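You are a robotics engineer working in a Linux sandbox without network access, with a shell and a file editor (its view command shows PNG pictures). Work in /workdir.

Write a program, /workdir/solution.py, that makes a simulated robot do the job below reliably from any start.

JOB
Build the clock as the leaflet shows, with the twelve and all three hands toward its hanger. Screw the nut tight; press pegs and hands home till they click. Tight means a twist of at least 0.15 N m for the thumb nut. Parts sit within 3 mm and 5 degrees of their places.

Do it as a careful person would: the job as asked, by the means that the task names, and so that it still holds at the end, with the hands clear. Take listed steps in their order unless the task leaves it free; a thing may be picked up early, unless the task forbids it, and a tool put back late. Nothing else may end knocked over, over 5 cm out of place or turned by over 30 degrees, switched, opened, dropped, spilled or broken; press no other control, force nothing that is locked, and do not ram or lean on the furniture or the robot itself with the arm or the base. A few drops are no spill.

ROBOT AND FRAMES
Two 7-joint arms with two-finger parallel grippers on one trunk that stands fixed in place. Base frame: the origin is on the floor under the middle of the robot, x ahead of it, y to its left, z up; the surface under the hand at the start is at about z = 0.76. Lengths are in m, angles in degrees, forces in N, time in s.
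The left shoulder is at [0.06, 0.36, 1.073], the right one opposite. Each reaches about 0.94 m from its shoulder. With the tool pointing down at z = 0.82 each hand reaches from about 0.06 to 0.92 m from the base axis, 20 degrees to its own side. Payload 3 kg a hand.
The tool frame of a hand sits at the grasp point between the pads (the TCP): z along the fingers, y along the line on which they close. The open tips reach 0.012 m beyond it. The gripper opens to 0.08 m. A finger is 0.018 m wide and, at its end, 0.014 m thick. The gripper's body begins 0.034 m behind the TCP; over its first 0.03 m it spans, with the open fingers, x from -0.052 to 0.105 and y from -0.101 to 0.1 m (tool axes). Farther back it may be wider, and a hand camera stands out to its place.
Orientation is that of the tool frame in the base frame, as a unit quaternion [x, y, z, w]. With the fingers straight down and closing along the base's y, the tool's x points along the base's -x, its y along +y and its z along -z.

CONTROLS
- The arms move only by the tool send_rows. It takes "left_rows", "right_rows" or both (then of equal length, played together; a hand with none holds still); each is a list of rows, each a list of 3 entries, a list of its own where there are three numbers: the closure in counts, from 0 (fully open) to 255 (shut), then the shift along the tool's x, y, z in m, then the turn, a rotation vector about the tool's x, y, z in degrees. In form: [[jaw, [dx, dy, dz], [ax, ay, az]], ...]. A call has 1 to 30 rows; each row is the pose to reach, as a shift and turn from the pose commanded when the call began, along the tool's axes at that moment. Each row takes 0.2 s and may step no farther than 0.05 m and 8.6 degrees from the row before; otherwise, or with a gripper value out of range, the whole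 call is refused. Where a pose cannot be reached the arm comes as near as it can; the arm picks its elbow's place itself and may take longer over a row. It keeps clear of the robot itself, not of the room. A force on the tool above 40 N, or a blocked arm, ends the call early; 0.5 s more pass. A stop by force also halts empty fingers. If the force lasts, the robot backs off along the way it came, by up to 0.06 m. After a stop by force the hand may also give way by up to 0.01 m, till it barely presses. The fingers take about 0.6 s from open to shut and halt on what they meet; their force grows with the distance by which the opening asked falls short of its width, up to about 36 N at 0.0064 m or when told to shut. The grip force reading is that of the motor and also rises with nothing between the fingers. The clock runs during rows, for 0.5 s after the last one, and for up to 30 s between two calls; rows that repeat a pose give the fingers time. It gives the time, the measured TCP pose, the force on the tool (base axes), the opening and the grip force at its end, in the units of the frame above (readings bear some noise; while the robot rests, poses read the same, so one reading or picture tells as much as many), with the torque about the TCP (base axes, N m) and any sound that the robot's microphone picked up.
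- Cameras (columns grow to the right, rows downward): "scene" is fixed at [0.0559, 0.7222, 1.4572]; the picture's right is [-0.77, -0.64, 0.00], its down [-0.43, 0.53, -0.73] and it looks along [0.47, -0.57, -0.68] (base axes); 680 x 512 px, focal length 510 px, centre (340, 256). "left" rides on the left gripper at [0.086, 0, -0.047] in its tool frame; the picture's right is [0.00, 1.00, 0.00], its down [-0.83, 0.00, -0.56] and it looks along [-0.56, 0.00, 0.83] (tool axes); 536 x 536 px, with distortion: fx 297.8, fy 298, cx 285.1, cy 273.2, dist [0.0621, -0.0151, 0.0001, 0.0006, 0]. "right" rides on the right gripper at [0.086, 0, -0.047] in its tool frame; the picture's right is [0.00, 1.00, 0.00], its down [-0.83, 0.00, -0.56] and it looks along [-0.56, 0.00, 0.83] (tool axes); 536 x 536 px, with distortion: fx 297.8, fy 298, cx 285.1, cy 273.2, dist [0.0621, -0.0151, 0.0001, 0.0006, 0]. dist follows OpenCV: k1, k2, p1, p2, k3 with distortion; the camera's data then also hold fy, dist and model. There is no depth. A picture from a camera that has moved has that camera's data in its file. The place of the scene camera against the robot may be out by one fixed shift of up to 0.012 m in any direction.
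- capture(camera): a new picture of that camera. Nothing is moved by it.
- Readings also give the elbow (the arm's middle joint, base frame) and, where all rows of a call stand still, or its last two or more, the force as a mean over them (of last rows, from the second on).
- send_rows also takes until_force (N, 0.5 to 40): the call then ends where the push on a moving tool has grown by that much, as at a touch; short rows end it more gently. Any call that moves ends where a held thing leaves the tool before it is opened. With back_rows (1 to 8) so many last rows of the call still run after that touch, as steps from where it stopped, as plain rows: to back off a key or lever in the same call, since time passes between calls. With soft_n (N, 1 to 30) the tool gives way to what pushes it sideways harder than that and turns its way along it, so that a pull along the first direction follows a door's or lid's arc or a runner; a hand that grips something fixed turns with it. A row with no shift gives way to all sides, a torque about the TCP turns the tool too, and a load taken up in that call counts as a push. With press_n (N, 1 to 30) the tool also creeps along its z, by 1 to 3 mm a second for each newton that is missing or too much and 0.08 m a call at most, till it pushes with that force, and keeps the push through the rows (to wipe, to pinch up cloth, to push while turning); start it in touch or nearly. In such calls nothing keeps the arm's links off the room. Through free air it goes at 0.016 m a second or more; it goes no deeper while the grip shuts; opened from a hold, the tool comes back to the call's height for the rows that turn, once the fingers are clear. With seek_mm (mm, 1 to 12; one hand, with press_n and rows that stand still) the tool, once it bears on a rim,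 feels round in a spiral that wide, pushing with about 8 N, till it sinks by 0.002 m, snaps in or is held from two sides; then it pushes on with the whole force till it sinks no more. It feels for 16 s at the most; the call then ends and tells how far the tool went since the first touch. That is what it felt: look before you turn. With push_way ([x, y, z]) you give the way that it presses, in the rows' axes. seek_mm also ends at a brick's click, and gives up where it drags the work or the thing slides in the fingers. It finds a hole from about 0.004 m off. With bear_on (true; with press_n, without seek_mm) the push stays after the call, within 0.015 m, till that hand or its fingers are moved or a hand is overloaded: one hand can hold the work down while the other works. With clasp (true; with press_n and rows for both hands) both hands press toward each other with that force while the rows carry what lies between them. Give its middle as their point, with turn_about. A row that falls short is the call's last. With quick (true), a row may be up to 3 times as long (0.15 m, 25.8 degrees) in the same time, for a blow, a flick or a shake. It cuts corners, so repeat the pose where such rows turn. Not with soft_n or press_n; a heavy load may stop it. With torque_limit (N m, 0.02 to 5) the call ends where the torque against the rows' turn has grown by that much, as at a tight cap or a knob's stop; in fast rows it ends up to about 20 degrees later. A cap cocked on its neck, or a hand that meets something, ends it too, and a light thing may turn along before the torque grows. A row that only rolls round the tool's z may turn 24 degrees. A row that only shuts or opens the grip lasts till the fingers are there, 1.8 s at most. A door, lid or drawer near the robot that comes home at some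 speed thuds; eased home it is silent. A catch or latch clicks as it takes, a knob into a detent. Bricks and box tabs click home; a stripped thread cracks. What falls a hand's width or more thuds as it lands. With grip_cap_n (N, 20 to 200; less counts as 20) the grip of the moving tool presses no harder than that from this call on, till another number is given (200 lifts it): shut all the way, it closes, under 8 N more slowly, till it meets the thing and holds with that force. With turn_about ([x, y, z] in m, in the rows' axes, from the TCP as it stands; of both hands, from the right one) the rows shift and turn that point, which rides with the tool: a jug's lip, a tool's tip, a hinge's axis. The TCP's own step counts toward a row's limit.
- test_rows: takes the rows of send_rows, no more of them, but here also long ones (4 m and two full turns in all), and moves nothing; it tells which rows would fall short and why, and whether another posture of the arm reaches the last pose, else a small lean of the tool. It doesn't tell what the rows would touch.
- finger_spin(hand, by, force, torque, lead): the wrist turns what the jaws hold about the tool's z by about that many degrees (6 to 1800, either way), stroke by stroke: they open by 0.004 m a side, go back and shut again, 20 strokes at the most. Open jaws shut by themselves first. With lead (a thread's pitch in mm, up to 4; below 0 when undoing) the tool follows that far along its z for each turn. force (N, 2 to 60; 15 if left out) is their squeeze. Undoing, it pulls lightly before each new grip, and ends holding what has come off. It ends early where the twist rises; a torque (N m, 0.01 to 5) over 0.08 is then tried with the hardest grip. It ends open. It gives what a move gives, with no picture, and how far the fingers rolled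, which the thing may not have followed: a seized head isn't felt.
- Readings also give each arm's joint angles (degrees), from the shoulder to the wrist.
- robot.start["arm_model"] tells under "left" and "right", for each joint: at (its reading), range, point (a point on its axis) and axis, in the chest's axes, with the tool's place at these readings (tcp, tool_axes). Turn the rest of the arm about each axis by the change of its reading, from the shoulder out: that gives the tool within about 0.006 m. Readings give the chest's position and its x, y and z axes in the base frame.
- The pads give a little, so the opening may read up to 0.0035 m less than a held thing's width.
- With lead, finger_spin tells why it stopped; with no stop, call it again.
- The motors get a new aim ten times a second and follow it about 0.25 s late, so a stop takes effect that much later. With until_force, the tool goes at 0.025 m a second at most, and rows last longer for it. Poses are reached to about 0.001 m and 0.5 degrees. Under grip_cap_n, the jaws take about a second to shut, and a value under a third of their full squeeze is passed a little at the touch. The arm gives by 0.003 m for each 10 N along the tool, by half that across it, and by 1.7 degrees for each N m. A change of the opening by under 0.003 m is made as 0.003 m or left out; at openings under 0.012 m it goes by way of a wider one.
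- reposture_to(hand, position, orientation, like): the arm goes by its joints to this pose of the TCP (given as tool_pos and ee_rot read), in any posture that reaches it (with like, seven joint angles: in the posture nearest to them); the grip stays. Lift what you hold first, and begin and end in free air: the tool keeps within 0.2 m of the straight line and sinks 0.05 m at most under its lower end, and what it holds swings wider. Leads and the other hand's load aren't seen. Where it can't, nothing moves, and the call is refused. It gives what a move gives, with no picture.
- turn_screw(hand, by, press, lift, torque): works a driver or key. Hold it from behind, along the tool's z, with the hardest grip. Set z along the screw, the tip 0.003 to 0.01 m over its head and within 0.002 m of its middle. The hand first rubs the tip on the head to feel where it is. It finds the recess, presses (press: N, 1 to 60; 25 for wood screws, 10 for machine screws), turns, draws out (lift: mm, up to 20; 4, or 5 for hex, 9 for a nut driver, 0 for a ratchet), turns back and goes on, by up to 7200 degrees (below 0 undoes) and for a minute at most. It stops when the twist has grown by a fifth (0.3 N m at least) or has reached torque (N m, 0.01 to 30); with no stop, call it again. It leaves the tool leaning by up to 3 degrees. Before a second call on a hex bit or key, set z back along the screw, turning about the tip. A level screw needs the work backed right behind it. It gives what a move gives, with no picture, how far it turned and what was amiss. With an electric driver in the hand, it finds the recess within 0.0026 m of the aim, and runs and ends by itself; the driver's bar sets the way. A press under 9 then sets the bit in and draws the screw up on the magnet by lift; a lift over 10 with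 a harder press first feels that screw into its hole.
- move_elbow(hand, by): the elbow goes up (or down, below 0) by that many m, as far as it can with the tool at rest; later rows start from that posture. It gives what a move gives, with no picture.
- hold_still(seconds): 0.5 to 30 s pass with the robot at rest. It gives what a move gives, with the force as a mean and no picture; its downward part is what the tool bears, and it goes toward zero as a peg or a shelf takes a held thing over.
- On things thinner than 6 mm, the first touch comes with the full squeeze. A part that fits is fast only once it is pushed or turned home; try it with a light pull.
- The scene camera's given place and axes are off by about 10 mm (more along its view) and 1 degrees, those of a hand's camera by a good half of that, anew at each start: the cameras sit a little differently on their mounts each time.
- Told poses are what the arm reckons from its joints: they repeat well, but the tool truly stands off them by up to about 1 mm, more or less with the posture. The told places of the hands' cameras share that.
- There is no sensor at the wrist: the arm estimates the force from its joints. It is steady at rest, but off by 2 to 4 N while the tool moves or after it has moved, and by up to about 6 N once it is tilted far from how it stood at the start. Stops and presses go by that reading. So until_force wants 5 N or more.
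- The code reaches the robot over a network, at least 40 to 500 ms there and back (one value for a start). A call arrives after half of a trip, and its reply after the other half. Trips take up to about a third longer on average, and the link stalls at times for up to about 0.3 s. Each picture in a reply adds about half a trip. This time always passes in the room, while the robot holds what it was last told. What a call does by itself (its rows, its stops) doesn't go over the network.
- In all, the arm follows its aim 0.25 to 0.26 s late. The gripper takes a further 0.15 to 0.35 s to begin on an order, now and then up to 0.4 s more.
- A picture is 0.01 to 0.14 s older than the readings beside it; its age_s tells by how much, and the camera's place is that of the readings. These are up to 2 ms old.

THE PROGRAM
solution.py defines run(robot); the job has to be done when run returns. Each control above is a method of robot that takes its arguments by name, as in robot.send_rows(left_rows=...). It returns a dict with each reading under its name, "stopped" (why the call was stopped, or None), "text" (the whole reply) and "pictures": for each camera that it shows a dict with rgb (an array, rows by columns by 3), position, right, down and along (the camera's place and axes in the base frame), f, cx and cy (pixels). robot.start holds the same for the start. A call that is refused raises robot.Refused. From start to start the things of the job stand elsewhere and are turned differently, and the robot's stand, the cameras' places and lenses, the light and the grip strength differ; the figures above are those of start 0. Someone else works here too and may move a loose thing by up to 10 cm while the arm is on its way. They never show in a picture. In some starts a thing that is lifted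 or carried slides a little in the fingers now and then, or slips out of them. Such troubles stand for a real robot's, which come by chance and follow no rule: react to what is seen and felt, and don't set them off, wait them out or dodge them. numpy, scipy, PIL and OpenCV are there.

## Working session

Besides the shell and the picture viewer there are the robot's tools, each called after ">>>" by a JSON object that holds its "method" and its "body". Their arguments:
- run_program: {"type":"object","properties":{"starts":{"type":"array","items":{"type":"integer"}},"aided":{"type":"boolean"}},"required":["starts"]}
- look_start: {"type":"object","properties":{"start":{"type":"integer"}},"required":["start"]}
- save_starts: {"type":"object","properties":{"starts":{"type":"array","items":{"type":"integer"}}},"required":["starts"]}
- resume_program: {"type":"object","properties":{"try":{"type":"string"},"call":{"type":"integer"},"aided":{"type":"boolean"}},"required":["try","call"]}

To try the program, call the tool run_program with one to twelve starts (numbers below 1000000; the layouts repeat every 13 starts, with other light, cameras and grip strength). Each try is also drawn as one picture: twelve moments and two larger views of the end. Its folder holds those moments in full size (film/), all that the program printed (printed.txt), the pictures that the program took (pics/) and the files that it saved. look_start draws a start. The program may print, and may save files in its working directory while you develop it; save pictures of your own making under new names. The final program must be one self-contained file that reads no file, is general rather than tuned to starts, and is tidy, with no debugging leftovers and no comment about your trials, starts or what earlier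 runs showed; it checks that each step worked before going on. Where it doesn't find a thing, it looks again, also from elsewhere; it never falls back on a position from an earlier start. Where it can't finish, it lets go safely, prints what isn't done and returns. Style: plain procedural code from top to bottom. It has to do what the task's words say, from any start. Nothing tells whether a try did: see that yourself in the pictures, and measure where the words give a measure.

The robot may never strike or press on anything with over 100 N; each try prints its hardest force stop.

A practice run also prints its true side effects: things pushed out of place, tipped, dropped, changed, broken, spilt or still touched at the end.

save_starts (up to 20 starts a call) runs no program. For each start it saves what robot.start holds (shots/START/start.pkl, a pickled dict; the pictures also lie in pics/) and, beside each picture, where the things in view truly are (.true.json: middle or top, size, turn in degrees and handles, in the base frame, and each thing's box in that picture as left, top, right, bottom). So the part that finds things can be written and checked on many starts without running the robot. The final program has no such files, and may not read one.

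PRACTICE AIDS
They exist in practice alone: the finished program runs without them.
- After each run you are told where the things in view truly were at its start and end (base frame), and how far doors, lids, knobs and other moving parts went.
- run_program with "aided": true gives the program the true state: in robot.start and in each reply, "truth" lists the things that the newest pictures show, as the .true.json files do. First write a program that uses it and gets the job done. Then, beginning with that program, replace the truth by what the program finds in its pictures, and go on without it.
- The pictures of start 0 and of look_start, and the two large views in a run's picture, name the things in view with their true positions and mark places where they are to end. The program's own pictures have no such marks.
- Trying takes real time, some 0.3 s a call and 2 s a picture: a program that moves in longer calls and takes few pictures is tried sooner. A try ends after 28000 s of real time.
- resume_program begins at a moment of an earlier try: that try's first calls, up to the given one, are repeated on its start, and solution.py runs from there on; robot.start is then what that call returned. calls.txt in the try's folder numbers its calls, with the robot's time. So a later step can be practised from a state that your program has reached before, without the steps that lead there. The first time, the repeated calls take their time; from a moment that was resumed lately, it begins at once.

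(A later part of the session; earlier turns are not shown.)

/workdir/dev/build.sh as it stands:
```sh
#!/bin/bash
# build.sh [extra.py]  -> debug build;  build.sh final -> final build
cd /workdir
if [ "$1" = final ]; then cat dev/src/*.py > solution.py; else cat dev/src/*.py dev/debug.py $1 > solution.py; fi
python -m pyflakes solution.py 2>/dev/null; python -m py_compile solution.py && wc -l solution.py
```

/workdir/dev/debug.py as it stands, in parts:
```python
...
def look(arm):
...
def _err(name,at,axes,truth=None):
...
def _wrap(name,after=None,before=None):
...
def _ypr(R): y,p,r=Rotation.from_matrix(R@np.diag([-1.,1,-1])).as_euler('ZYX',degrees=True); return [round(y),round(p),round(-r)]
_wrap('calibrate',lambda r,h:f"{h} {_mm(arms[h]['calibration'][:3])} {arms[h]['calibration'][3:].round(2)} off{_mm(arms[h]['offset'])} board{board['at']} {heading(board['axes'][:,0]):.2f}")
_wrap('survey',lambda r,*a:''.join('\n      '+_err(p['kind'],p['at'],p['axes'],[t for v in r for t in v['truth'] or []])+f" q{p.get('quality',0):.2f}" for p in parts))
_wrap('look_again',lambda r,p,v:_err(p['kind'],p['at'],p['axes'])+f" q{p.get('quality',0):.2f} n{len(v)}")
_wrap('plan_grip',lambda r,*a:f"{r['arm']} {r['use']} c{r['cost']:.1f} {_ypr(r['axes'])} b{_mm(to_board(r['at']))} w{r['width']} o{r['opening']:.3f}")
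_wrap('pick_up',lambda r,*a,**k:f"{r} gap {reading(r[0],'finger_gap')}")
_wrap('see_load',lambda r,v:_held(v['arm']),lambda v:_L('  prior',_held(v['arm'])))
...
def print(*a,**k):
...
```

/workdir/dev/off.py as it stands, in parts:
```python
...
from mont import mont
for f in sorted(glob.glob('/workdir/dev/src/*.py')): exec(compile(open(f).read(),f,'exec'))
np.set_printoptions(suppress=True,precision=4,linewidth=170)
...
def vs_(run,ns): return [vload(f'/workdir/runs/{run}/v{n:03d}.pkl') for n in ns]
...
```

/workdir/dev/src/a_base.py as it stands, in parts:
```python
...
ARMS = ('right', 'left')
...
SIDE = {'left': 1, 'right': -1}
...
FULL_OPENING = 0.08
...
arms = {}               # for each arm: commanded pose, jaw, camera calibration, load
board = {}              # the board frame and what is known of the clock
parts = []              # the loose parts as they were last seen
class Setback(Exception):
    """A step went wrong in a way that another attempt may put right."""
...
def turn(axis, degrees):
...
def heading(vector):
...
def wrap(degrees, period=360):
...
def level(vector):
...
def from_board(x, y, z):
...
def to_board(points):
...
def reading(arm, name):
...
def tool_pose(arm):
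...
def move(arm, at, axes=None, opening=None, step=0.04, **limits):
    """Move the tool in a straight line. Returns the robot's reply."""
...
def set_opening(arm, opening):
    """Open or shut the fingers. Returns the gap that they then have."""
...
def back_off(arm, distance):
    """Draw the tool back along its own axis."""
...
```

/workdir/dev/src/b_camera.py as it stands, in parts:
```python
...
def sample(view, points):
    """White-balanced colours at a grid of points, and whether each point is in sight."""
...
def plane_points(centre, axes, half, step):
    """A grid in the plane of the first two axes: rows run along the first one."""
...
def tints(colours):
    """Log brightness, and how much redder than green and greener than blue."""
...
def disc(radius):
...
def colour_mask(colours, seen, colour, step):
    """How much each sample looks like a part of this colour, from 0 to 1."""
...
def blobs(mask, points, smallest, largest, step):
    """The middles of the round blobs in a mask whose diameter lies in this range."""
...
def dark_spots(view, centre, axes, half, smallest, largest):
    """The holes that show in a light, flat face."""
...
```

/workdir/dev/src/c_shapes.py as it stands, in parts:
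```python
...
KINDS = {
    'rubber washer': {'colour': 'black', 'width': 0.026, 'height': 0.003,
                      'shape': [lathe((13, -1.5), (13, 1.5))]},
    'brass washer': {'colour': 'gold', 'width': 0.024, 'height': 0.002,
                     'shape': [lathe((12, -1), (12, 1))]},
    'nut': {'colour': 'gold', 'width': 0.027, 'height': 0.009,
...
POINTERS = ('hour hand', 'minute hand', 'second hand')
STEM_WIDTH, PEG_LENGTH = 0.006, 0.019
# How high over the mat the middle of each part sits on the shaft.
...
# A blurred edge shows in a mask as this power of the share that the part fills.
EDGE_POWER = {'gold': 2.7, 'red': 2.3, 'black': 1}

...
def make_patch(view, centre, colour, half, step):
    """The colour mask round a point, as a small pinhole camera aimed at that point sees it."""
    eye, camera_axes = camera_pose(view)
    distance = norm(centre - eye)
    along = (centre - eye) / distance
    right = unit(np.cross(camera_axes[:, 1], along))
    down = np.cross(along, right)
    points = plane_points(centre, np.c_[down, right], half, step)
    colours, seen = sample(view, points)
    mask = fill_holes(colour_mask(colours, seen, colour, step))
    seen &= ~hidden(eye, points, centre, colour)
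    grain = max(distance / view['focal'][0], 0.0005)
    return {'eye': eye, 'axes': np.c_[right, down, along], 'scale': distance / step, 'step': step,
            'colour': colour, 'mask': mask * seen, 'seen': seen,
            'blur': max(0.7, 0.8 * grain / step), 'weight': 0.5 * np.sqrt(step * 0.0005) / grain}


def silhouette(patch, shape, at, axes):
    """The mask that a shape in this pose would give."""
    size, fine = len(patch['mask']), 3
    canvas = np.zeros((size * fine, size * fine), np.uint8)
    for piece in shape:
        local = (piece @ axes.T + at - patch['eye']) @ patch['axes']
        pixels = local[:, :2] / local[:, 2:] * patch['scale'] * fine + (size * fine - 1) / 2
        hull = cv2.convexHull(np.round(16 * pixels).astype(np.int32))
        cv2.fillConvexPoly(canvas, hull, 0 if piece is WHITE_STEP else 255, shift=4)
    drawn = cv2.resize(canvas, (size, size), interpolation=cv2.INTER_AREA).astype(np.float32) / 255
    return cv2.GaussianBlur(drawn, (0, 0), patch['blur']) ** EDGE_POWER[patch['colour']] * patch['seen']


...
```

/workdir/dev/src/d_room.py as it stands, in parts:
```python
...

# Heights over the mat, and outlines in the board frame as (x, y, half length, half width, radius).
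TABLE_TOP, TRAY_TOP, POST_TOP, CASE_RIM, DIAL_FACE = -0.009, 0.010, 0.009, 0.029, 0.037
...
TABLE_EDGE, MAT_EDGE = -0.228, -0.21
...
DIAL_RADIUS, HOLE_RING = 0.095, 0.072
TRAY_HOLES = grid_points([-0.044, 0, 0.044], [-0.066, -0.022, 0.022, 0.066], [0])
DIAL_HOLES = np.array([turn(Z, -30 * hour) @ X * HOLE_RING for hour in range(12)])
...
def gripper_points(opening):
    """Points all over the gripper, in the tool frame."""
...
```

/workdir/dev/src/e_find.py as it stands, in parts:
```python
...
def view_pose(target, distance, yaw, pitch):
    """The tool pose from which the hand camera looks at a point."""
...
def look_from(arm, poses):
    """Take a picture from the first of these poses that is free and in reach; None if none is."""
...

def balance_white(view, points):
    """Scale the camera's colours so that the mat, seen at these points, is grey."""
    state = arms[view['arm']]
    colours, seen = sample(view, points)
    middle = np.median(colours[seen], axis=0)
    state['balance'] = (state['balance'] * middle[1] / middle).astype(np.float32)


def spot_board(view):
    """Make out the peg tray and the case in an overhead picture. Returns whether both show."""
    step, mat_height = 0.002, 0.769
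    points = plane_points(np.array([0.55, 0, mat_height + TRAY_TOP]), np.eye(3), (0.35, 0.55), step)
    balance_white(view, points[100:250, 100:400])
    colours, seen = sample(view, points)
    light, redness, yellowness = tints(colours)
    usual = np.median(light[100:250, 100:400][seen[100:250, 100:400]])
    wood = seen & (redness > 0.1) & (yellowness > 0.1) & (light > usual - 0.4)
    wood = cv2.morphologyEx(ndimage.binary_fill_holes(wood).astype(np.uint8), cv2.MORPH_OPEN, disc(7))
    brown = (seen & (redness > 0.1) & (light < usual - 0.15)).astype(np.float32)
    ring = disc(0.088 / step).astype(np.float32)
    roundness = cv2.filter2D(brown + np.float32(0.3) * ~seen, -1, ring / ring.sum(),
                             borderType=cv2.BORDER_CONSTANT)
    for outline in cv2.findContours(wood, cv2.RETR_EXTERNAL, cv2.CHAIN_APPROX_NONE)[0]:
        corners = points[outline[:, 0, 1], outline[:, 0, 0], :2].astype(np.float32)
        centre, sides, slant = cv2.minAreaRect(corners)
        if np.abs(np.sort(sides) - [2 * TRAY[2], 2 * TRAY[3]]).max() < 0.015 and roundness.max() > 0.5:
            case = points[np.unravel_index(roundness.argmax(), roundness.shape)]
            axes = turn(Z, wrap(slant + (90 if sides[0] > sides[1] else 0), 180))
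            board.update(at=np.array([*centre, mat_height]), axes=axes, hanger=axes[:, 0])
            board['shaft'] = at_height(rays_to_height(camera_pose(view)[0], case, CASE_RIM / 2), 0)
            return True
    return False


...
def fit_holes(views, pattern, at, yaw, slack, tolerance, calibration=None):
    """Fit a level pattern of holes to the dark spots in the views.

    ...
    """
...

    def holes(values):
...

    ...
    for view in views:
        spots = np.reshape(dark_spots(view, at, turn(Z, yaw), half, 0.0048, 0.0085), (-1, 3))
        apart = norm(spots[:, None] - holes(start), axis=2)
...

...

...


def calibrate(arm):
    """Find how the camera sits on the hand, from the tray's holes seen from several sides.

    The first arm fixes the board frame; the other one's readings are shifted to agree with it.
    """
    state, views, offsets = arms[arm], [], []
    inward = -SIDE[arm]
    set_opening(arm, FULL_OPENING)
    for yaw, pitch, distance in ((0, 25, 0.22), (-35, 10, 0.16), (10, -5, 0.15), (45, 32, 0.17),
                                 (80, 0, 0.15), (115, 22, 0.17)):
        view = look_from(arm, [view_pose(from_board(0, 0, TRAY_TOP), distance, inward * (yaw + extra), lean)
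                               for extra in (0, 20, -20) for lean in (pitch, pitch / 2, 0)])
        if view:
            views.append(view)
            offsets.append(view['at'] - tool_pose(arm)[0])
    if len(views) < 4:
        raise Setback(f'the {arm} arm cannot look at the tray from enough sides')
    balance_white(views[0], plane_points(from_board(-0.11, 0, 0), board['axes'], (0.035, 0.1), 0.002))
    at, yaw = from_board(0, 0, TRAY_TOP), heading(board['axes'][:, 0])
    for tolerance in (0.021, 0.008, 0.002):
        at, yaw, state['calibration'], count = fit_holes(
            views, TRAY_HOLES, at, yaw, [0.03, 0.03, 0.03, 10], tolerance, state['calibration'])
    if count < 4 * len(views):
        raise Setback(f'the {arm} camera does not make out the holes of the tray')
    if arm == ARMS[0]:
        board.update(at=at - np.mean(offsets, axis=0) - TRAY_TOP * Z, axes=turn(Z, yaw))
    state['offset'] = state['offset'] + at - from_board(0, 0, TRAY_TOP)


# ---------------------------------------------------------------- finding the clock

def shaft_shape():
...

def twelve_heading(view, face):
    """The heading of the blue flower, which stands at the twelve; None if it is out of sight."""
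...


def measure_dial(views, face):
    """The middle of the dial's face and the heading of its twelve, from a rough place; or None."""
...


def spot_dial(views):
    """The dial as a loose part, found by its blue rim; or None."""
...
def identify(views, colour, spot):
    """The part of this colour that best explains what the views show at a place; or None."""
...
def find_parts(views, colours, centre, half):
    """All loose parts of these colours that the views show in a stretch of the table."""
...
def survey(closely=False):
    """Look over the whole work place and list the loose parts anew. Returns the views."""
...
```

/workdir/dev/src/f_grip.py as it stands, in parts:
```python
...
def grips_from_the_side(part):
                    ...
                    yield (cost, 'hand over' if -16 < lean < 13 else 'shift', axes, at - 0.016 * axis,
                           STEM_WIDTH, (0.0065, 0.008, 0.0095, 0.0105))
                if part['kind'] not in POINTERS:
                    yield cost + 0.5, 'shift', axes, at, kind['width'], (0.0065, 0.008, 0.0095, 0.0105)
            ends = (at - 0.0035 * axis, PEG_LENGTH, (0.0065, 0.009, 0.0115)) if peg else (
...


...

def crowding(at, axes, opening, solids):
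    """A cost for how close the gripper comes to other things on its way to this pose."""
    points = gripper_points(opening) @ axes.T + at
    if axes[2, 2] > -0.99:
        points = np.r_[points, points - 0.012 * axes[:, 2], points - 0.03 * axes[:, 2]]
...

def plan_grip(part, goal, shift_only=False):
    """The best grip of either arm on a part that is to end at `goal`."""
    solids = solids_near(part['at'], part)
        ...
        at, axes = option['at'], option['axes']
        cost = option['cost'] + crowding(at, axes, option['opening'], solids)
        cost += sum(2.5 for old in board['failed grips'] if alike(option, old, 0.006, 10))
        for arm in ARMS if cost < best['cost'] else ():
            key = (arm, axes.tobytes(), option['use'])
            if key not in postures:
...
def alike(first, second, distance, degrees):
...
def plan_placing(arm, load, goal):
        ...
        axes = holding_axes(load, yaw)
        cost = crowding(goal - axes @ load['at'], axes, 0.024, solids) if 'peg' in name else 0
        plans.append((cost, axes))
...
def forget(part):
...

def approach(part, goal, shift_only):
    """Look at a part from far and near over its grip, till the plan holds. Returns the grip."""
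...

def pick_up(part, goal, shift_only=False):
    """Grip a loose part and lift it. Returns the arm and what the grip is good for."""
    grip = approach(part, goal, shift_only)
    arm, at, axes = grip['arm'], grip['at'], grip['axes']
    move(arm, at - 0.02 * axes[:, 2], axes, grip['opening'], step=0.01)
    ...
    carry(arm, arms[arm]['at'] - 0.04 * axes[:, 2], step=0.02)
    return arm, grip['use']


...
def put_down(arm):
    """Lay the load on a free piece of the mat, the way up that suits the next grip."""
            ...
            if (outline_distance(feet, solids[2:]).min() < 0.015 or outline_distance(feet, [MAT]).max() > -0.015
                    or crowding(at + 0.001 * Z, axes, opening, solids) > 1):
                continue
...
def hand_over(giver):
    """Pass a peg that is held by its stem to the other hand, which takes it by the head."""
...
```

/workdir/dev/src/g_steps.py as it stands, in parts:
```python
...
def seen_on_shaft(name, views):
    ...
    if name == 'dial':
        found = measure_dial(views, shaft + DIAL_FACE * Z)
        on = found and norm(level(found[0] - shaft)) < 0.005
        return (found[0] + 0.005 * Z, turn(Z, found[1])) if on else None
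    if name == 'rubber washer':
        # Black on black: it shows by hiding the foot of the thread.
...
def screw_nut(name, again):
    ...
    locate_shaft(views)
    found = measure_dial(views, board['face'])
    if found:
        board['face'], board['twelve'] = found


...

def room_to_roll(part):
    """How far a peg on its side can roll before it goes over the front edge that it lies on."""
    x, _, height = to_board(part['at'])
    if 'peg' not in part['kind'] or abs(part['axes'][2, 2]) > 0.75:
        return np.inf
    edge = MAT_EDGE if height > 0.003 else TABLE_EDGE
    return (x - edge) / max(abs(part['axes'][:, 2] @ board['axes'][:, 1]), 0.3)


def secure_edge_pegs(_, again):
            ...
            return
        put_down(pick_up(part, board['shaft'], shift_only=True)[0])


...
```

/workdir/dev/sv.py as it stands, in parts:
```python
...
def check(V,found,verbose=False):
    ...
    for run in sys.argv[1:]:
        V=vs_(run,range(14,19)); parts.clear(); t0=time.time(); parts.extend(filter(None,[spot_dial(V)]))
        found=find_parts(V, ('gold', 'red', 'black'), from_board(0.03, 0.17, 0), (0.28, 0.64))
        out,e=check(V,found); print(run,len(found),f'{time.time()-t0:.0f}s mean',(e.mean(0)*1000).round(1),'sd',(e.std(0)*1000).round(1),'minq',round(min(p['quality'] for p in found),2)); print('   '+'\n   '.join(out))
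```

View /tmp/o.png

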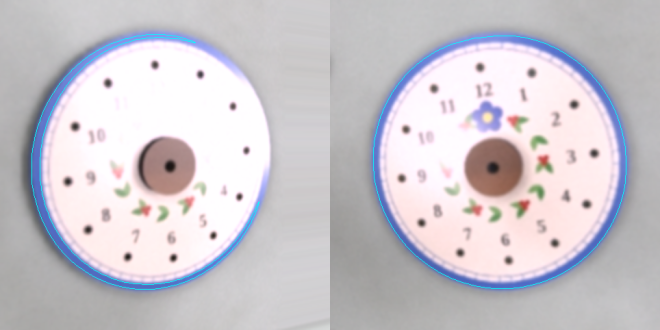

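```bash
cd /workdir; cat > dev/ed.py <<'E'
def sub(p,a,b):
    p='/workdir/dev/src/'+p+'.py'; s=open(p).read(); assert s.count(a)==1,(p,s.count(a),a); open(p,'w').write(s.replace(a,b))
def setdef(p,name,text):
    """replace the top-level function `name` by text"""
    import re
    p='/workdir/dev/src/'+p+'.py'; s=open(p).read(); a=s.index(f'\ndef {name}(')+1
    m=re.search(r'\n\n\n(?=\S)',s[a:]); b=a+m.start() if m else len(s.rstrip('\n'))
    text=text.strip('\n')
    open(p,'w').write(s[:a]+text+s[b:] if text else s[:a]+s[b+3:])
E
python - <<'E'
import sys; sys.path.insert(0,'dev'); from ed import *
sub('d_room',"# Heights over the mat, and outlines","TABLE_HEIGHT = 0.76\n# Heights over the mat, and outlines")
setdef('e_find','balance_white','''
def balance_white(views, points):
    """Scale a camera's colours so that the mat, seen at these points, is grey."""
    state = arms[views[0]['arm']]
    samples = [sample(view, points) for view in views]
    middle = np.median(np.concatenate([colours[seen] for colours, seen in samples]), axis=0)
    state['balance'] = (state['balance'] * middle[1] / middle).astype(np.float32)
''')
sub('e_find',"step, mat_height = 0.002, 0.769","step, mat_height = 0.002, TABLE_HEIGHT - TABLE_TOP")
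sub('e_find',"balance_white(view, points[100:250, 100:400])","balance_white([view], points[100:250, 100:400])")
setdef('e_find','calibrate','''
def calibrate(arm):
    """Find how the camera sits on the hand, from the tray's holes seen from several sides.

    The first arm fixes the board frame; the other one's readings are shifted to agree with it.
    """
    state, views, offsets = arms[arm], [], []
    set_opening(arm, FULL_OPENING)
    for yaw, pitch, distance in ((0, 25, 0.22), (-35, 10, 0.16), (10, -5, 0.15), (45, 32, 0.17),
                                 (80, 0, 0.15), (115, 22, 0.17)):
        view = look_from(arm, [view_pose(from_board(0, 0, TRAY_TOP), distance, -SIDE[arm] * (yaw + extra), lean)
                               for extra in (0, 20, -20) for lean in (pitch, pitch / 2, 0)])
        if view:
            views.append(view)
            offsets.append(view['at'] - tool_pose(arm)[0])
    if len(views) < 4:
        raise Setback(f'the {arm} arm cannot look at the tray from enough sides')
    offset = np.mean(offsets, axis=0)
    for view in views:
        view['at'] = view['at'] - offset
    balance_white(views, plane_points(from_board(-0.13, -0.02, 0), board['axes'], (0.055, 0.14), 0.003))
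    at, yaw = from_board(0, 0, TRAY_TOP), heading(board['axes'][:, 0])
    for tolerance in (0.021, 0.008, 0.002):
        at, yaw, state['calibration'], count = fit_holes(
            views, TRAY_HOLES, at, yaw, [0.03, 0.03, 0.00002, 10], tolerance, state['calibration'])
    if count < 4 * len(views):
        raise Setback(f'the {arm} camera does not make out the holes of the tray')
    if arm == ARMS[0]:
        board.update(at=at - TRAY_TOP * Z, axes=turn(Z, yaw))
    state['offset'] = state['offset'] + offset + level(at - board['at'])
''')
setdef('e_find','twelve_heading','''
def flower_heading(views, face, yaw):
    """At which of twelve headings, 30 degrees apart, the blue flower is; None if glare hides it."""
    headings = yaw + np.arange(0, 360, 30)
    points = np.concatenate([plane_points(face + turn(Z, way) @ X * 0.038, np.eye(3), 0.008, 0.001)
                             for way in headings])
    blueness = np.zeros(12)
    for view in views:
        colours, seen = sample(view, points)
        tint = np.where(seen, -tints(colours)[2], np.nan).reshape(12, -1).mean(1)
        if np.isfinite(tint).sum() > 3:
            blueness = np.fmax(blueness, tint - np.nanpercentile(tint, 70))
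    second, first = np.sort(blueness)[-2:]
    return wrap(headings[blueness.argmax()]) if first > max(0.1, 2 * second) else None
''')
setdef('e_find','measure_dial','''
def measure_dial(views, face, expected=None):
    """The dial's pose from a rough place of its face, or None.

    The holes give its heading but for whole hours. The flower tells the twelve, or else the
    heading that is expected.
    """
    spots = [spot - face for view in views for spot in dark_spots(view, face, np.eye(3), 0.09, 0.0048, 0.0085)]
    phases = [np.exp(12j * np.radians(heading(spot))) for spot in spots if abs(norm(spot) - HOLE_RING) < 0.012]
    yaw = np.angle(np.sum(phases), deg=True) / 12
    for tolerance in (0.016, 0.003):
        face, yaw, _, count = fit_holes(views, DIAL_HOLES, face, yaw, [0.02, 0.02, 0.005, 20], tolerance)
    twelve = flower_heading(views, face, yaw)
    if twelve is None and expected is not None and abs(wrap(yaw - expected, 30)) < 6:
        twelve = expected + wrap(yaw - expected, 30)
    return (face + 0.005 * Z, turn(Z, twelve)) if count >= 6 and twelve is not None else None
''')
setdef('e_find','spot_dial','''
def spot_rim(views):
    """About where the face of the loose dial is, by its blue rim; or None."""
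    step = 0.002
    points = plane_points(from_board(0, 0.25, 0.008), board['axes'], (0.35, 0.7), step)
    rim = disc(0.096 / step) - np.pad(disc(0.086 / step), 5)
    blue = np.max([colour_mask(*sample(view, points), 'blue', step) for view in views], axis=0)
    share = cv2.filter2D(blue, -1, rim / np.float32(rim.sum()), borderType=cv2.BORDER_CONSTANT)
    return points[np.unravel_index(share.argmax(), share.shape)] if share.max() > 0.12 else None
''')
sub('e_find',"""    parts.clear()
    if 'dial' not in board['fitted']:
        parts.extend(filter(None, [spot_dial(views)]))
    parts.extend(find_parts(views, ('gold', 'red', 'black'), from_board(0.03, 0.17, 0), (0.28, 0.64)))
    return views
""","""    inspected = [part for part in parts if part.get('looks')]
    parts.clear()
    face = None if 'dial' in board['fitted'] else spot_rim(views)
    if face is not None:
        pose = measure_dial(views, face)
        at, axes = pose or (face + 0.005 * Z, np.eye(3))
        parts.append({'kind': 'dial', 'at': at, 'axes': axes, 'twelve known': bool(pose)})
    for part in find_parts(views, ('gold', 'red', 'black'), from_board(0.03, 0.17, 0), (0.28, 0.64)):
        # What was seen from close by is trusted more, as long as the part has kept its place.
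        parts.append(next((old for old in inspected if norm(old['at'] - part['at']) < 0.005), part))
    return views
""")
setdef('f_grip','look_again','''
def look_again_at_dial(dial, views):
    face = spot_rim(views[:1])
    moved = face is None or norm(level(face - dial['at'])) > 0.01
    pose = face is not None and measure_dial(
        views, face, heading(dial['axes'][:, 0]) if dial['twelve known'] and not moved else None)
    if not pose:
        forget(dial)
        raise Setback('the dial is not where it was')
    dial.update({'at': pose[0], 'axes': pose[1], 'twelve known': True})


def look_again(part, views):
    """Bring a part and its neighbours up to date. Views from before it moved are dropped."""
    colour = KINDS[part['kind']]['colour']
    others = [other for other in parts if other is not part and other['kind'] != 'dial']
    for half in (0.025, 0.13):
        found = [each for each in find_parts(views[-1:], [colour], part['at'], half)
                 if all(norm(each['at'] - other['at']) > 0.009 for other in others)]
        if found:
            break
    else:
        forget(part)
        raise Setback(f'the {part["kind"]} is not where it was')
    newest = min(found, key=lambda each: norm(each['at'] - part['at']))
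    both = identify(views, colour, newest['at']) if len(views) > 1 else None
    if not both or both['quality'] < newest['quality'] - 0.15 and norm(newest['at'] - part['at']) > 0.003:
        del views[:-1]
        both = newest
    part.update(both, looks=part.get('looks', 0) + 1)
    for other in others:
        if norm(other['at'] - part['at']) < 0.05 and other['kind'] not in POINTERS:
            again = identify(views, KINDS[other['kind']]['colour'], other['at'])
            if again and again['kind'] == other['kind'] and norm(again['at'] - other['at']) < 0.007:
                other.update(again)
''')
setdef('f_grip','approach','''
def approach(part, goal, shift_only=False):
    """Look at a part from far and near over its grip, till the plan holds. Returns the grip."""
    views = []
    grip = plan_grip(part, goal, shift_only)
    for _ in range(5):
        arm, at, axes = grip['arm'], grip['at'], grip['axes']
        steps_back = ((0.06, 0.09), (0.03, 0.11), (0, 0.09), (0, 0.05))
        if part['kind'] == 'dial':
            views, steps_back = [], ((0.09, 0.16), (0.05, 0.16), *steps_back)
        far = look_from(arm, [(at - axes @ [aside, 0, back], axes) for aside, back in steps_back])
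        if not far:
            raise Setback(f'there is no room to look at the {part["kind"]}')
        views.append(far)
        for near in (False, True):
            if near:
                raised = grip['at'] - 0.07 * grip['axes'][:, 2]
                if norm(level(raised - arms[arm]['at'])) > 0.01:
                    move(arm, raised, grip['axes'], grip['opening'] + 0.012, step=0.03)
                move(arm, grip['at'] - 0.035 * grip['axes'][:, 2], grip['axes'], grip['opening'], until_force=12)
                views.append(look(arm))
            (look_again_at_dial if part['kind'] == 'dial' else look_again)(part, views)
            before, grip = grip, plan_grip(part, goal, shift_only, grip)
            if grip['arm'] != arm or not alike(grip, before, 0.012 if near else 0.03, 12 if near else 32):
                break
        else:
            return grip
        if near:
            back_off(arm, 0.04)
    raise Setback(f'the {part["kind"]} does not keep its place')
''')
sub('f_grip','''def pick_up(part, goal, shift_only=False):
    """Grip a loose part and lift it. Returns the arm and what the grip is good for."""
    grip = approach(part, goal, shift_only)
''','''def pick_up(part, grip):
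    """Go down from the last look, grip the part and lift it."""
''')
sub('f_grip',"""    return arm, grip['use']
""","")
sub('f_grip','''def plan_grip(part, goal, shift_only=False):
    """The best grip of either arm on a part that is to end at `goal`."""''','''def plan_grip(part, goal, shift_only, before=None):
    """The best grip of either arm on a part that is to end at `goal`; ties go to the one before."""''')
sub('f_grip',"""        for arm in ARMS if cost < best['cost'] else ():
""","""        cost += before is not None and not alike(option, before, np.inf, 10)
        for arm in ARMS if cost < best['cost'] else ():
""")
sub('f_grip',"cost = option['cost'] + crowding(at, axes, option['opening'], solids)","cost = option['cost'] + crowding(at, axes, (option['opening'], option['width']), solids)")
sub('f_grip','''def crowding(at, axes, opening, solids):
    """A cost for how close the gripper comes to other things on its way to this pose."""
    points = gripper_points(opening) @ axes.T + at
''','''def crowding(at, axes, openings, solids):
    """A cost for how close the gripper comes to other things on its way to this pose."""
    points = np.concatenate([gripper_points(opening) for opening in openings]) @ axes.T + at
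''')
sub('f_grip',"axes, 0.024, solids)","axes, [0.024], solids)")
sub('f_grip',"axes, opening, solids) > 1)","axes, [opening], solids) > 1)")
sub('f_grip',"STEM_WIDTH, (0.0065, 0.008, 0.0095, 0.0105))","STEM_WIDTH, (0.0072, 0.0085, 0.0095, 0.0105))")
sub('f_grip',"kind['width'], (0.0065, 0.008, 0.0095, 0.0105)","kind['width'], (0.0072, 0.0085, 0.0095, 0.0105)")
setdef('f_grip','fetch','''
def next_candidate(name):
    """The handiest part of this kind, or else one that looks much like it and is least examined."""
    for closely in (False, True, None):
        same = [part for part in parts if part['kind'] == name]
        similar = [part for part in parts if part['kind'] == LOOK_ALIKES.get(name) and part.get('looks', 0) < 2]
        if same or similar:
            return max(same, key=handiness) if same else min(similar, key=lambda part: part['quality'])
        if closely is not None:
            survey(closely)
    raise Setback(f'no {name} is in sight')


def fetch(name, goal):
    """Get a part of this kind into the fingers, the right way up. Returns the arm."""
    for _ in range(7):
        part = next_candidate(name)
        grip = approach(part, goal)
        if part['kind'] != name:
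            back_off(grip['arm'], 0.04)
            continue
        pick_up(part, grip)
        if grip['use'] == 'fit':
            return grip['arm']
        if grip['use'] == 'hand over':
            return hand_over(grip['arm'])
        put_down(grip['arm'])
    raise Setback(f'the {name} does not come to lie the right way up')
''')
sub('c_shapes',"STEM_WIDTH, PEG_LENGTH","""LOOK_ALIKES = {'nut': 'brass washer', 'brass washer': 'nut',
               'hour hand': 'minute hand', 'minute hand': 'hour hand'}
STEM_WIDTH, PEG_LENGTH""")
setdef('g_steps','room_to_roll','''
def room_to_roll(part):
    """How far a peg on its side can roll before it goes over the front edge that it lies on."""
    x, _, height = to_board(part['at'])
    if 'peg' not in part['kind'] or height > TRAY_TOP:
        return np.inf
    edge = MAT_EDGE if height > 0.003 else TABLE_EDGE
    return (x - edge) / max(norm(part['axes'][1:, 2]), 0.3)
''')
sub('g_steps',"""        put_down(pick_up(part, board['shaft'], shift_only=True)[0])
""","""        grip = approach(part, board['shaft'], shift_only=True)
        pick_up(part, grip)
        put_down(grip['arm'])
""")
sub('g_steps',"""        found = measure_dial(views, shaft + DIAL_FACE * Z)
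        on = found and norm(level(found[0] - shaft)) < 0.005
        return (found[0] + 0.005 * Z, turn(Z, found[1])) if on else None
""","""        pose = measure_dial(views, shaft + DIAL_FACE * Z, heading(board['hanger']))
        return pose if pose and norm(level(pose[0] - shaft)) < 0.005 else None
""")
sub('g_steps',"""    found = measure_dial(views, board['face'])
    if found:
        board['face'], board['twelve'] = found
""","""    pose = measure_dial(views, board['face'], board['twelve'])
    if pose:
        board.update(face=pose[0] - 0.005 * Z, twelve=heading(pose[1][:, 0]))
""")
s=open('dev/debug.py').read()
s=s.replace("""f"{r} gap {reading(r[0],'finger_gap')}")""","""f"{a[1]['arm']} {a[1]['use']} gap {reading(a[1]['arm'],'finger_gap')}")
_wrap('look_again_at_dial',lambda r,p,v:_err(p['kind'],p['at'],p['axes']))""")
open('dev/debug.py','w').write(s)
E
sed -i 's/parts.extend(filter(None,\[spot_dial(V)\]))/f=spot_rim(V); p=measure_dial(V,f); parts.append(dict(kind="dial",at=p[0],axes=p[1]))/' dev/sv.py
cat > /tmp/a.py <<'E'
import sys; sys.path.insert(0,'/workdir/dev')
from sv import *
for run in sorted(glob.glob('runs/02[12]_*')):
  run=run[5:]; C=vs_(run,range(2,14)); V=vs_(run,range(14,19)); parts.clear()
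  for h in ARMS: balance_white([v for v in C if v['arm']==h], plane_points(from_board(-0.13, -0.02, 0), board['axes'], (0.055, 0.14), 0.003))
  t=[t for v in V for t in v['truth'] if 'dial' in t['name']][0]; c=np.array(t['centre'])
  f=spot_rim(V); p=measure_dial(V,f); single=[measure_dial([v],f) for v in V[3:]]
  print(run,arms['left']['balance'].round(2),((f-c)*1000).round(),p and (((p[0]-c)*1000).round(1),round(wrap(heading(p[1][:,0])-t['yaw']-90),1)),[s and round(wrap(heading(s[1][:,0])-t['yaw']-90),1) for s in single])
for run,c in (('021_start0',(0.272,-0.12,0.776)),('021_start3',(0.427,-0.174,0.776))):
  V=vs_(run,range(19,23))
  for k in ([0],[1],[3],[0,1],[2,3]):
    p=identify([V[i] for i in k],'gold',np.array(c)); print(k,p['kind'],((p['at']-0.0035*p['axes'][:,2]-c)*1000).round(1),p['axes'][:,2].round(2),round(p['quality'],2))
E
python /tmp/a.py
```

```text
021_start0 [1.14 1.   1.07] [-1. -2. -2.] (array([-0.6,  1.1,  4.2]), np.float64(0.1)) [None, np.float64(0.1)]
021_start3 [1.05 1.   1.07] [-0. -2. -3.] (array([ 0. , -2.5,  3.4]), np.float64(-0.7)) [np.float64(-0.8), np.float64(-0.8)]
021_start7 [0.77 1.   1.41] [-1.  1. -2.] None [None, None]
021_start8 [1.12 1.   1.07] [ 1. -2. -3.] (array([-0.6, -0.5,  3.4]), np.float64(0.2)) [None, np.float64(0.1)]
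022_start1 [1.1 1.  1.1] [-1. -1. -2.] (array([-0.1, -0.7,  3.8]), np.float64(-0.1)) [None, np.float64(-0.2)]
022_start10 [1.11 1.   1.06] [-0. -0. -2.] (array([-1. ,  0.5,  4.3]), np.float64(0.4)) [None, np.float64(0.3)]
022_start11 [1.12 1.   1.08] [ 1. -0. -2.] (array([ 0.3, -0.1,  4.5]), np.float64(0.1)) [None, np.float64(0.1)]
022_start4 [1.08 1.   1.11] [-0. -0. -3.] (array([-0.4, -0.4,  3. ]), np.float64(-0.0)) [np.float64(-0.1), np.float64(-0.0)]
[0] gold peg [0.6 3.2 4.4] [ 0.  0. -1.] 0.81
[1] gold peg [-0.9  0.3 -0.1] [0.59 0.81 0.  ] 0.96
[3] gold peg [-0.5  1.9  0.9] [0.62 0.78 0.  ] 0.94
[0, 1] gold peg [-0.9  0.5 -0.6] [ 0.6  0.8 -0. ] 0.94
[2, 3] gold peg [-1.1  0.8 -0.5] [0.6 0.8 0. ] 0.94
[0] gold peg [-0.9 -3.   3.3] [ 0.  0. -1.] 0.83
[1] gold peg [ 0.6 -0.1 -1.9] [-0.23 -0.97 -0.  ] 0.94
[3] gold peg [ 0.4  0.2 -2. ] [-0.2  -0.98 -0.  ] 0.94
[0, 1] gold peg [ 0.1 -0.2 -1.7] [-0.2  -0.98 -0.  ] 0.92
[2, 3] gold peg [ 0.3 -0.1 -1.8] [-0.22 -0.97  0.  ] 0.93
```

```bash
cd /workdir; cat > /tmp/a.py <<'E'
import sys; sys.path.insert(0,'/workdir/dev')
from sv import *
V=vs_('021_start7',(2,8,17,18))
cv2.imwrite('/tmp/o.png',np.hstack([cv2.resize(v['raw'][...,::-1],(380,380),interpolation=cv2.INTER_AREA) for v in V]))
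for run,c in (('021_start0',(0.272,-0.12,0.776)),('021_start3',(0.427,-0.174,0.776))):
  V=vs_(run,range(19,23))
  for k in (0,1,2,3):
    p=find_parts([V[k]],['gold'],np.array(c),0.025)[0]; print(k,p['kind'],((p['at']-0.0035*p['axes'][:,2]-c)*1000).round(1),p['axes'][:,2].round(2),round(p['quality'],2))
E
python /tmp/a.py
```

```text
0 gold peg [-1.1  0.6 -1.4] [ 0.6  0.8 -0. ] 0.96
1 gold peg [-1.   0.3  0.8] [ 0.59  0.8  -0.  ] 0.96
2 gold peg [-1.2  0.7 -1.2] [ 0.6  0.8 -0. ] 0.96
3 gold peg [-0.5  1.9  0.9] [ 0.63  0.78 -0.  ] 0.94
0 gold peg [-0.1  0.5 -3.8] [-0.22 -0.97 -0.  ] 0.95
1 gold peg [ 0.5 -0.3 -1.8] [-0.2  -0.98 -0.  ] 0.94
2 gold peg [ 0.4  0.4 -4.1] [-0.23 -0.97 -0.  ] 0.95
3 gold peg [ 0.4 -0.  -1.7] [-0.22 -0.97 -0.  ] 0.94
```

View /tmp/o.png

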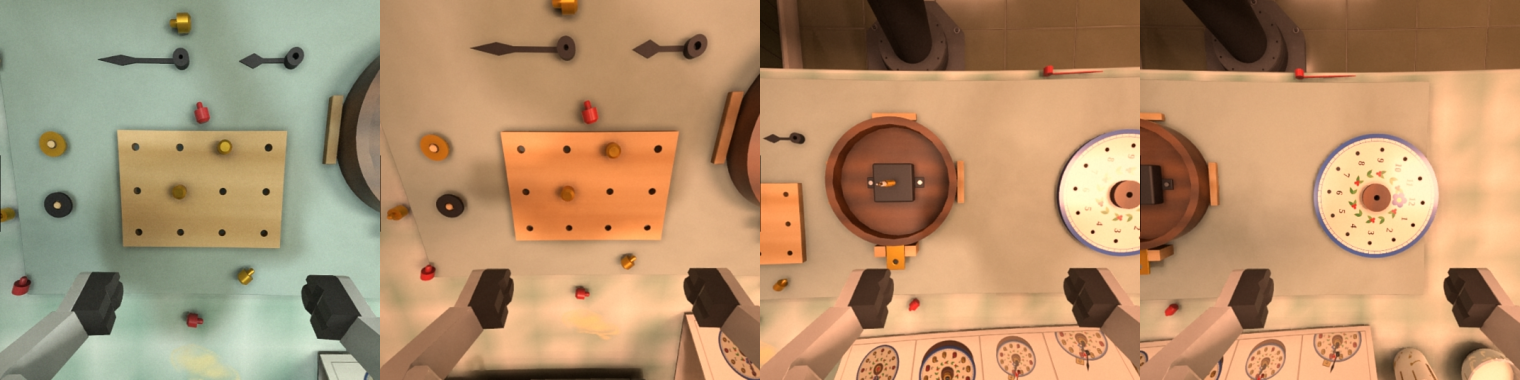

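```bash
cd /workdir; python - <<'E'
import sys; sys.path.insert(0,'dev'); from ed import *
setdef('b_camera','dark_spots','''
def dark_spots(view, centre, axes, half):
    """The peg holes that show in a light, flat face."""
    step = 0.0004
    points = plane_points(centre, axes, half, step)
    colours, seen = sample(view, points)
    light = colours.mean(-1)
    size = 2 * int(0.008 / step) + 1
    face = cv2.morphologyEx(light, cv2.MORPH_CLOSE, np.ones((size, size), np.uint8))
    return blobs((light < 0.63 * face) | ~seen, points, 0.004, 0.0085, step)
''')
sub('e_find',"half, 0.0048, 0.0085), (-1, 3))","half), (-1, 3))")
sub('e_find',"np.eye(3), 0.09, 0.0048, 0.0085)]","np.eye(3), 0.09)]")
E
cat > /tmp/a.py <<'E'
import sys; sys.path.insert(0,'/workdir/dev')
from sv import *
for run in sorted(glob.glob('runs/02[12]_*')):
  run=run[5:]; C=vs_(run,range(2,14)); V=vs_(run,range(14,19)); parts.clear()
  t=[t for v in V for t in v['truth'] if 'dial' in t['name']][0]; c=np.array(t['centre'])
  f=spot_rim(V); p=measure_dial(V,f,t['yaw']+90); face=p[0]-0.005*Z
  headings = heading(p[1][:,0]) + np.arange(0, 360, 30)
  points = np.concatenate([plane_points(face + turn(Z, way) @ X * 0.038, np.eye(3), 0.008, 0.001) for way in headings])
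  colours,seen=sample(V[4],points); tint=(-tints(colours)[2]).reshape(12,-1).mean(1); tint-=np.percentile(tint,70)
  cal=[]
  for h in ARMS:
    W=[v for v in C if v['arm']==h]; 
    at,yaw,k,n=fit_holes(W,TRAY_HOLES,from_board(0,0,TRAY_TOP)+arms[h]['offset'],heading(board['axes'][:,0]),[.03,.03,.03,10],0.004,arms[h]['calibration']); cal.append((n,round(float(at[2]-board['at'][2]-arms[h]['offset'][2])*1000,1)))
  print(run,[len(dark_spots(v,c,np.eye(3),0.09)) for v in V[3:]],tint[0].round(2),tint[1:].max().round(2),flower_heading(V,face,headings[0]) is not None,cal)
E
python /tmp/a.py
```

```text
021_start0 [10, 13] 0.42 0.03 True [(47, 10.0), (48, 10.0)]
021_start3 [7, 12] 0.43 0.02 True [(59, 10.0), (60, 10.1)]
021_start7 [7, 12] 0.18 0.09 False [(58, 10.0), (60, 10.1)]
021_start8 [11, 13] 0.22 0.02 True [(55, 10.0), (60, 10.0)]
022_start1 [5, 12] 0.21 0.01 True [(66, 10.0), (66, 10.0)]
022_start10 [10, 12] 0.25 0.04 True [(45, 10.0), (48, 10.1)]
022_start11 [12, 13] 0.2 0.04 True [(58, 10.0), (60, 9.9)]
022_start4 [8, 12] 0.44 0.01 True [(59, 10.1), (60, 9.9)]
```

```bash
cd /workdir; python - <<'E'
import sys; sys.path.insert(0,'dev'); from ed import *
sub('e_find',"if first > max(0.1, 2 * second) else None","if first > max(0.12, second + 0.07) else None")
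sub('c_shapes',"'black': 1}","'black': 1.2}")
sub('c_shapes',"""    drawn = cv2.resize(canvas, (size, size), interpolation=cv2.INTER_AREA).astype(np.float32) / 255
    return cv2.GaussianBlur(drawn, (0, 0), patch['blur']) ** EDGE_POWER[patch['colour']] * patch['seen']
""","""    drawn = cv2.GaussianBlur(cv2.resize(canvas, (size, size), interpolation=cv2.INTER_AREA), (0, 0), patch['blur'])
    return cv2.LUT(drawn, patch['response']) * patch['seen']
""")
sub('c_shapes',"""'colour': colour, 'mask': mask * seen, 'seen': seen,
""","""'mask': mask * seen, 'seen': seen,
            'response': np.linspace(0, 1, 256, dtype=np.float32) ** EDGE_POWER[colour],
""")
sub('c_shapes',"'weight': 0.5 * np.sqrt(step * 0.0005) / grain}","'weight': float(0.5 * np.sqrt(step * 0.0005) / grain)}")
E
cat > /tmp/a.py <<'E'
import sys; sys.path.insert(0,'/workdir/dev')
from sv import *
import cProfile,pstats
V=vs_('021_start8',range(14,19)); parts.clear()
cProfile.run("found=find_parts(V, ('gold', 'red', 'black'), from_board(0.03, 0.17, 0), (0.28, 0.64))",'/tmp/p')
pstats.Stats('/tmp/p').sort_stats('tottime').print_stats(8)
print(check(V,found)[0])
E
python /tmp/a.py | tail -16 | cut -c1-330
```

```text
   Ordered by: internal time
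   List reduced from 241 to 8 due to restriction <8>

   ncalls  tottime  percall  cumtime  percall filename:lineno(function)
   119756   11.430    0.000   11.430    0.000 {resize}
   120021    8.766    0.000    8.766    0.000 {GaussianBlur}
   119756    4.613    0.000   28.393    0.000 /workdir/dev/src/c_shapes.py:76(silhouette)
    48196    1.435    0.000   29.846    0.001 /workdir/dev/src/c_shapes.py:89(mismatch)
      528    1.326    0.003   21.738    0.041 /workdir/dev/src/c_shapes.py:105(fit_pose)
   119756    1.207    0.000    1.207    0.000 {LUT}
    38239    1.189    0.000    1.189    0.000 {method 'reduce' of 'numpy.ufunc' objects}


['?second hand b[-195.  546.    7.] tilt0 q0.79', '?hour hand b[-125.   84.    5.] tilt0 q0.80', '?minute hand b[-220.  162.   -1.] tilt90 q0.58']
```

```bash
cd /workdir; python - <<'E'
import sys; sys.path.insert(0,'dev'); from ed import *
sub('c_shapes',"size, fine = len(patch['mask']), 3","size, fine = len(patch['mask']), 2")
sub('c_shapes',"""    drawn = cv2.GaussianBlur(cv2.resize(canvas, (size, size), interpolation=cv2.INTER_AREA), (0, 0), patch['blur'])
""","""    drawn = cv2.resize(canvas, (size, size), interpolation=cv2.INTER_AREA)
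    drawn = cv2.sepFilter2D(drawn, -1, patch['blur'], patch['blur'])
""")
sub('c_shapes',"""            'blur': max(0.7, 0.8 * grain / step), 'weight'""","""            'blur': cv2.getGaussianKernel(2 * int(2.5 * blur + 0.5) + 1, blur),
            'weight'""")
sub('c_shapes',"""    return {'eye': eye,""","""    blur = max(0.7, 0.8 * grain / step)
    return {'eye': eye,""")
E
python /tmp/a.py | tail -16 | cut -c1-230 | grep -v '^$' | tail -10
```

```text
   ncalls  tottime  percall  cumtime  percall filename:lineno(function)
   113500    3.764    0.000   10.708    0.000 /workdir/dev/src/c_shapes.py:78(silhouette)
   113500    3.671    0.000    3.671    0.000 {sepFilter2D}
    45552    1.155    0.000   11.886    0.000 /workdir/dev/src/c_shapes.py:92(mismatch)
    38351    1.064    0.000    1.064    0.000 {method 'reduce' of 'numpy.ufunc' objects}
   113500    0.998    0.000    0.998    0.000 {LUT}
      528    0.878    0.002    9.501    0.018 /workdir/dev/src/c_shapes.py:108(fit_pose)
      616    0.651    0.001    0.718    0.001 /workdir/dev/src/b_camera.py:37(project)
['?second hand b[-195.  546.    8.] tilt0 q0.81', '?hour hand b[-125.   84.    5.] tilt0 q0.79', '?hour hand b[-220.  162.   -1.] tilt90 q0.58']
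```

```bash
cd /workdir; dev/build.sh
```

```text
2018 solution.py
```

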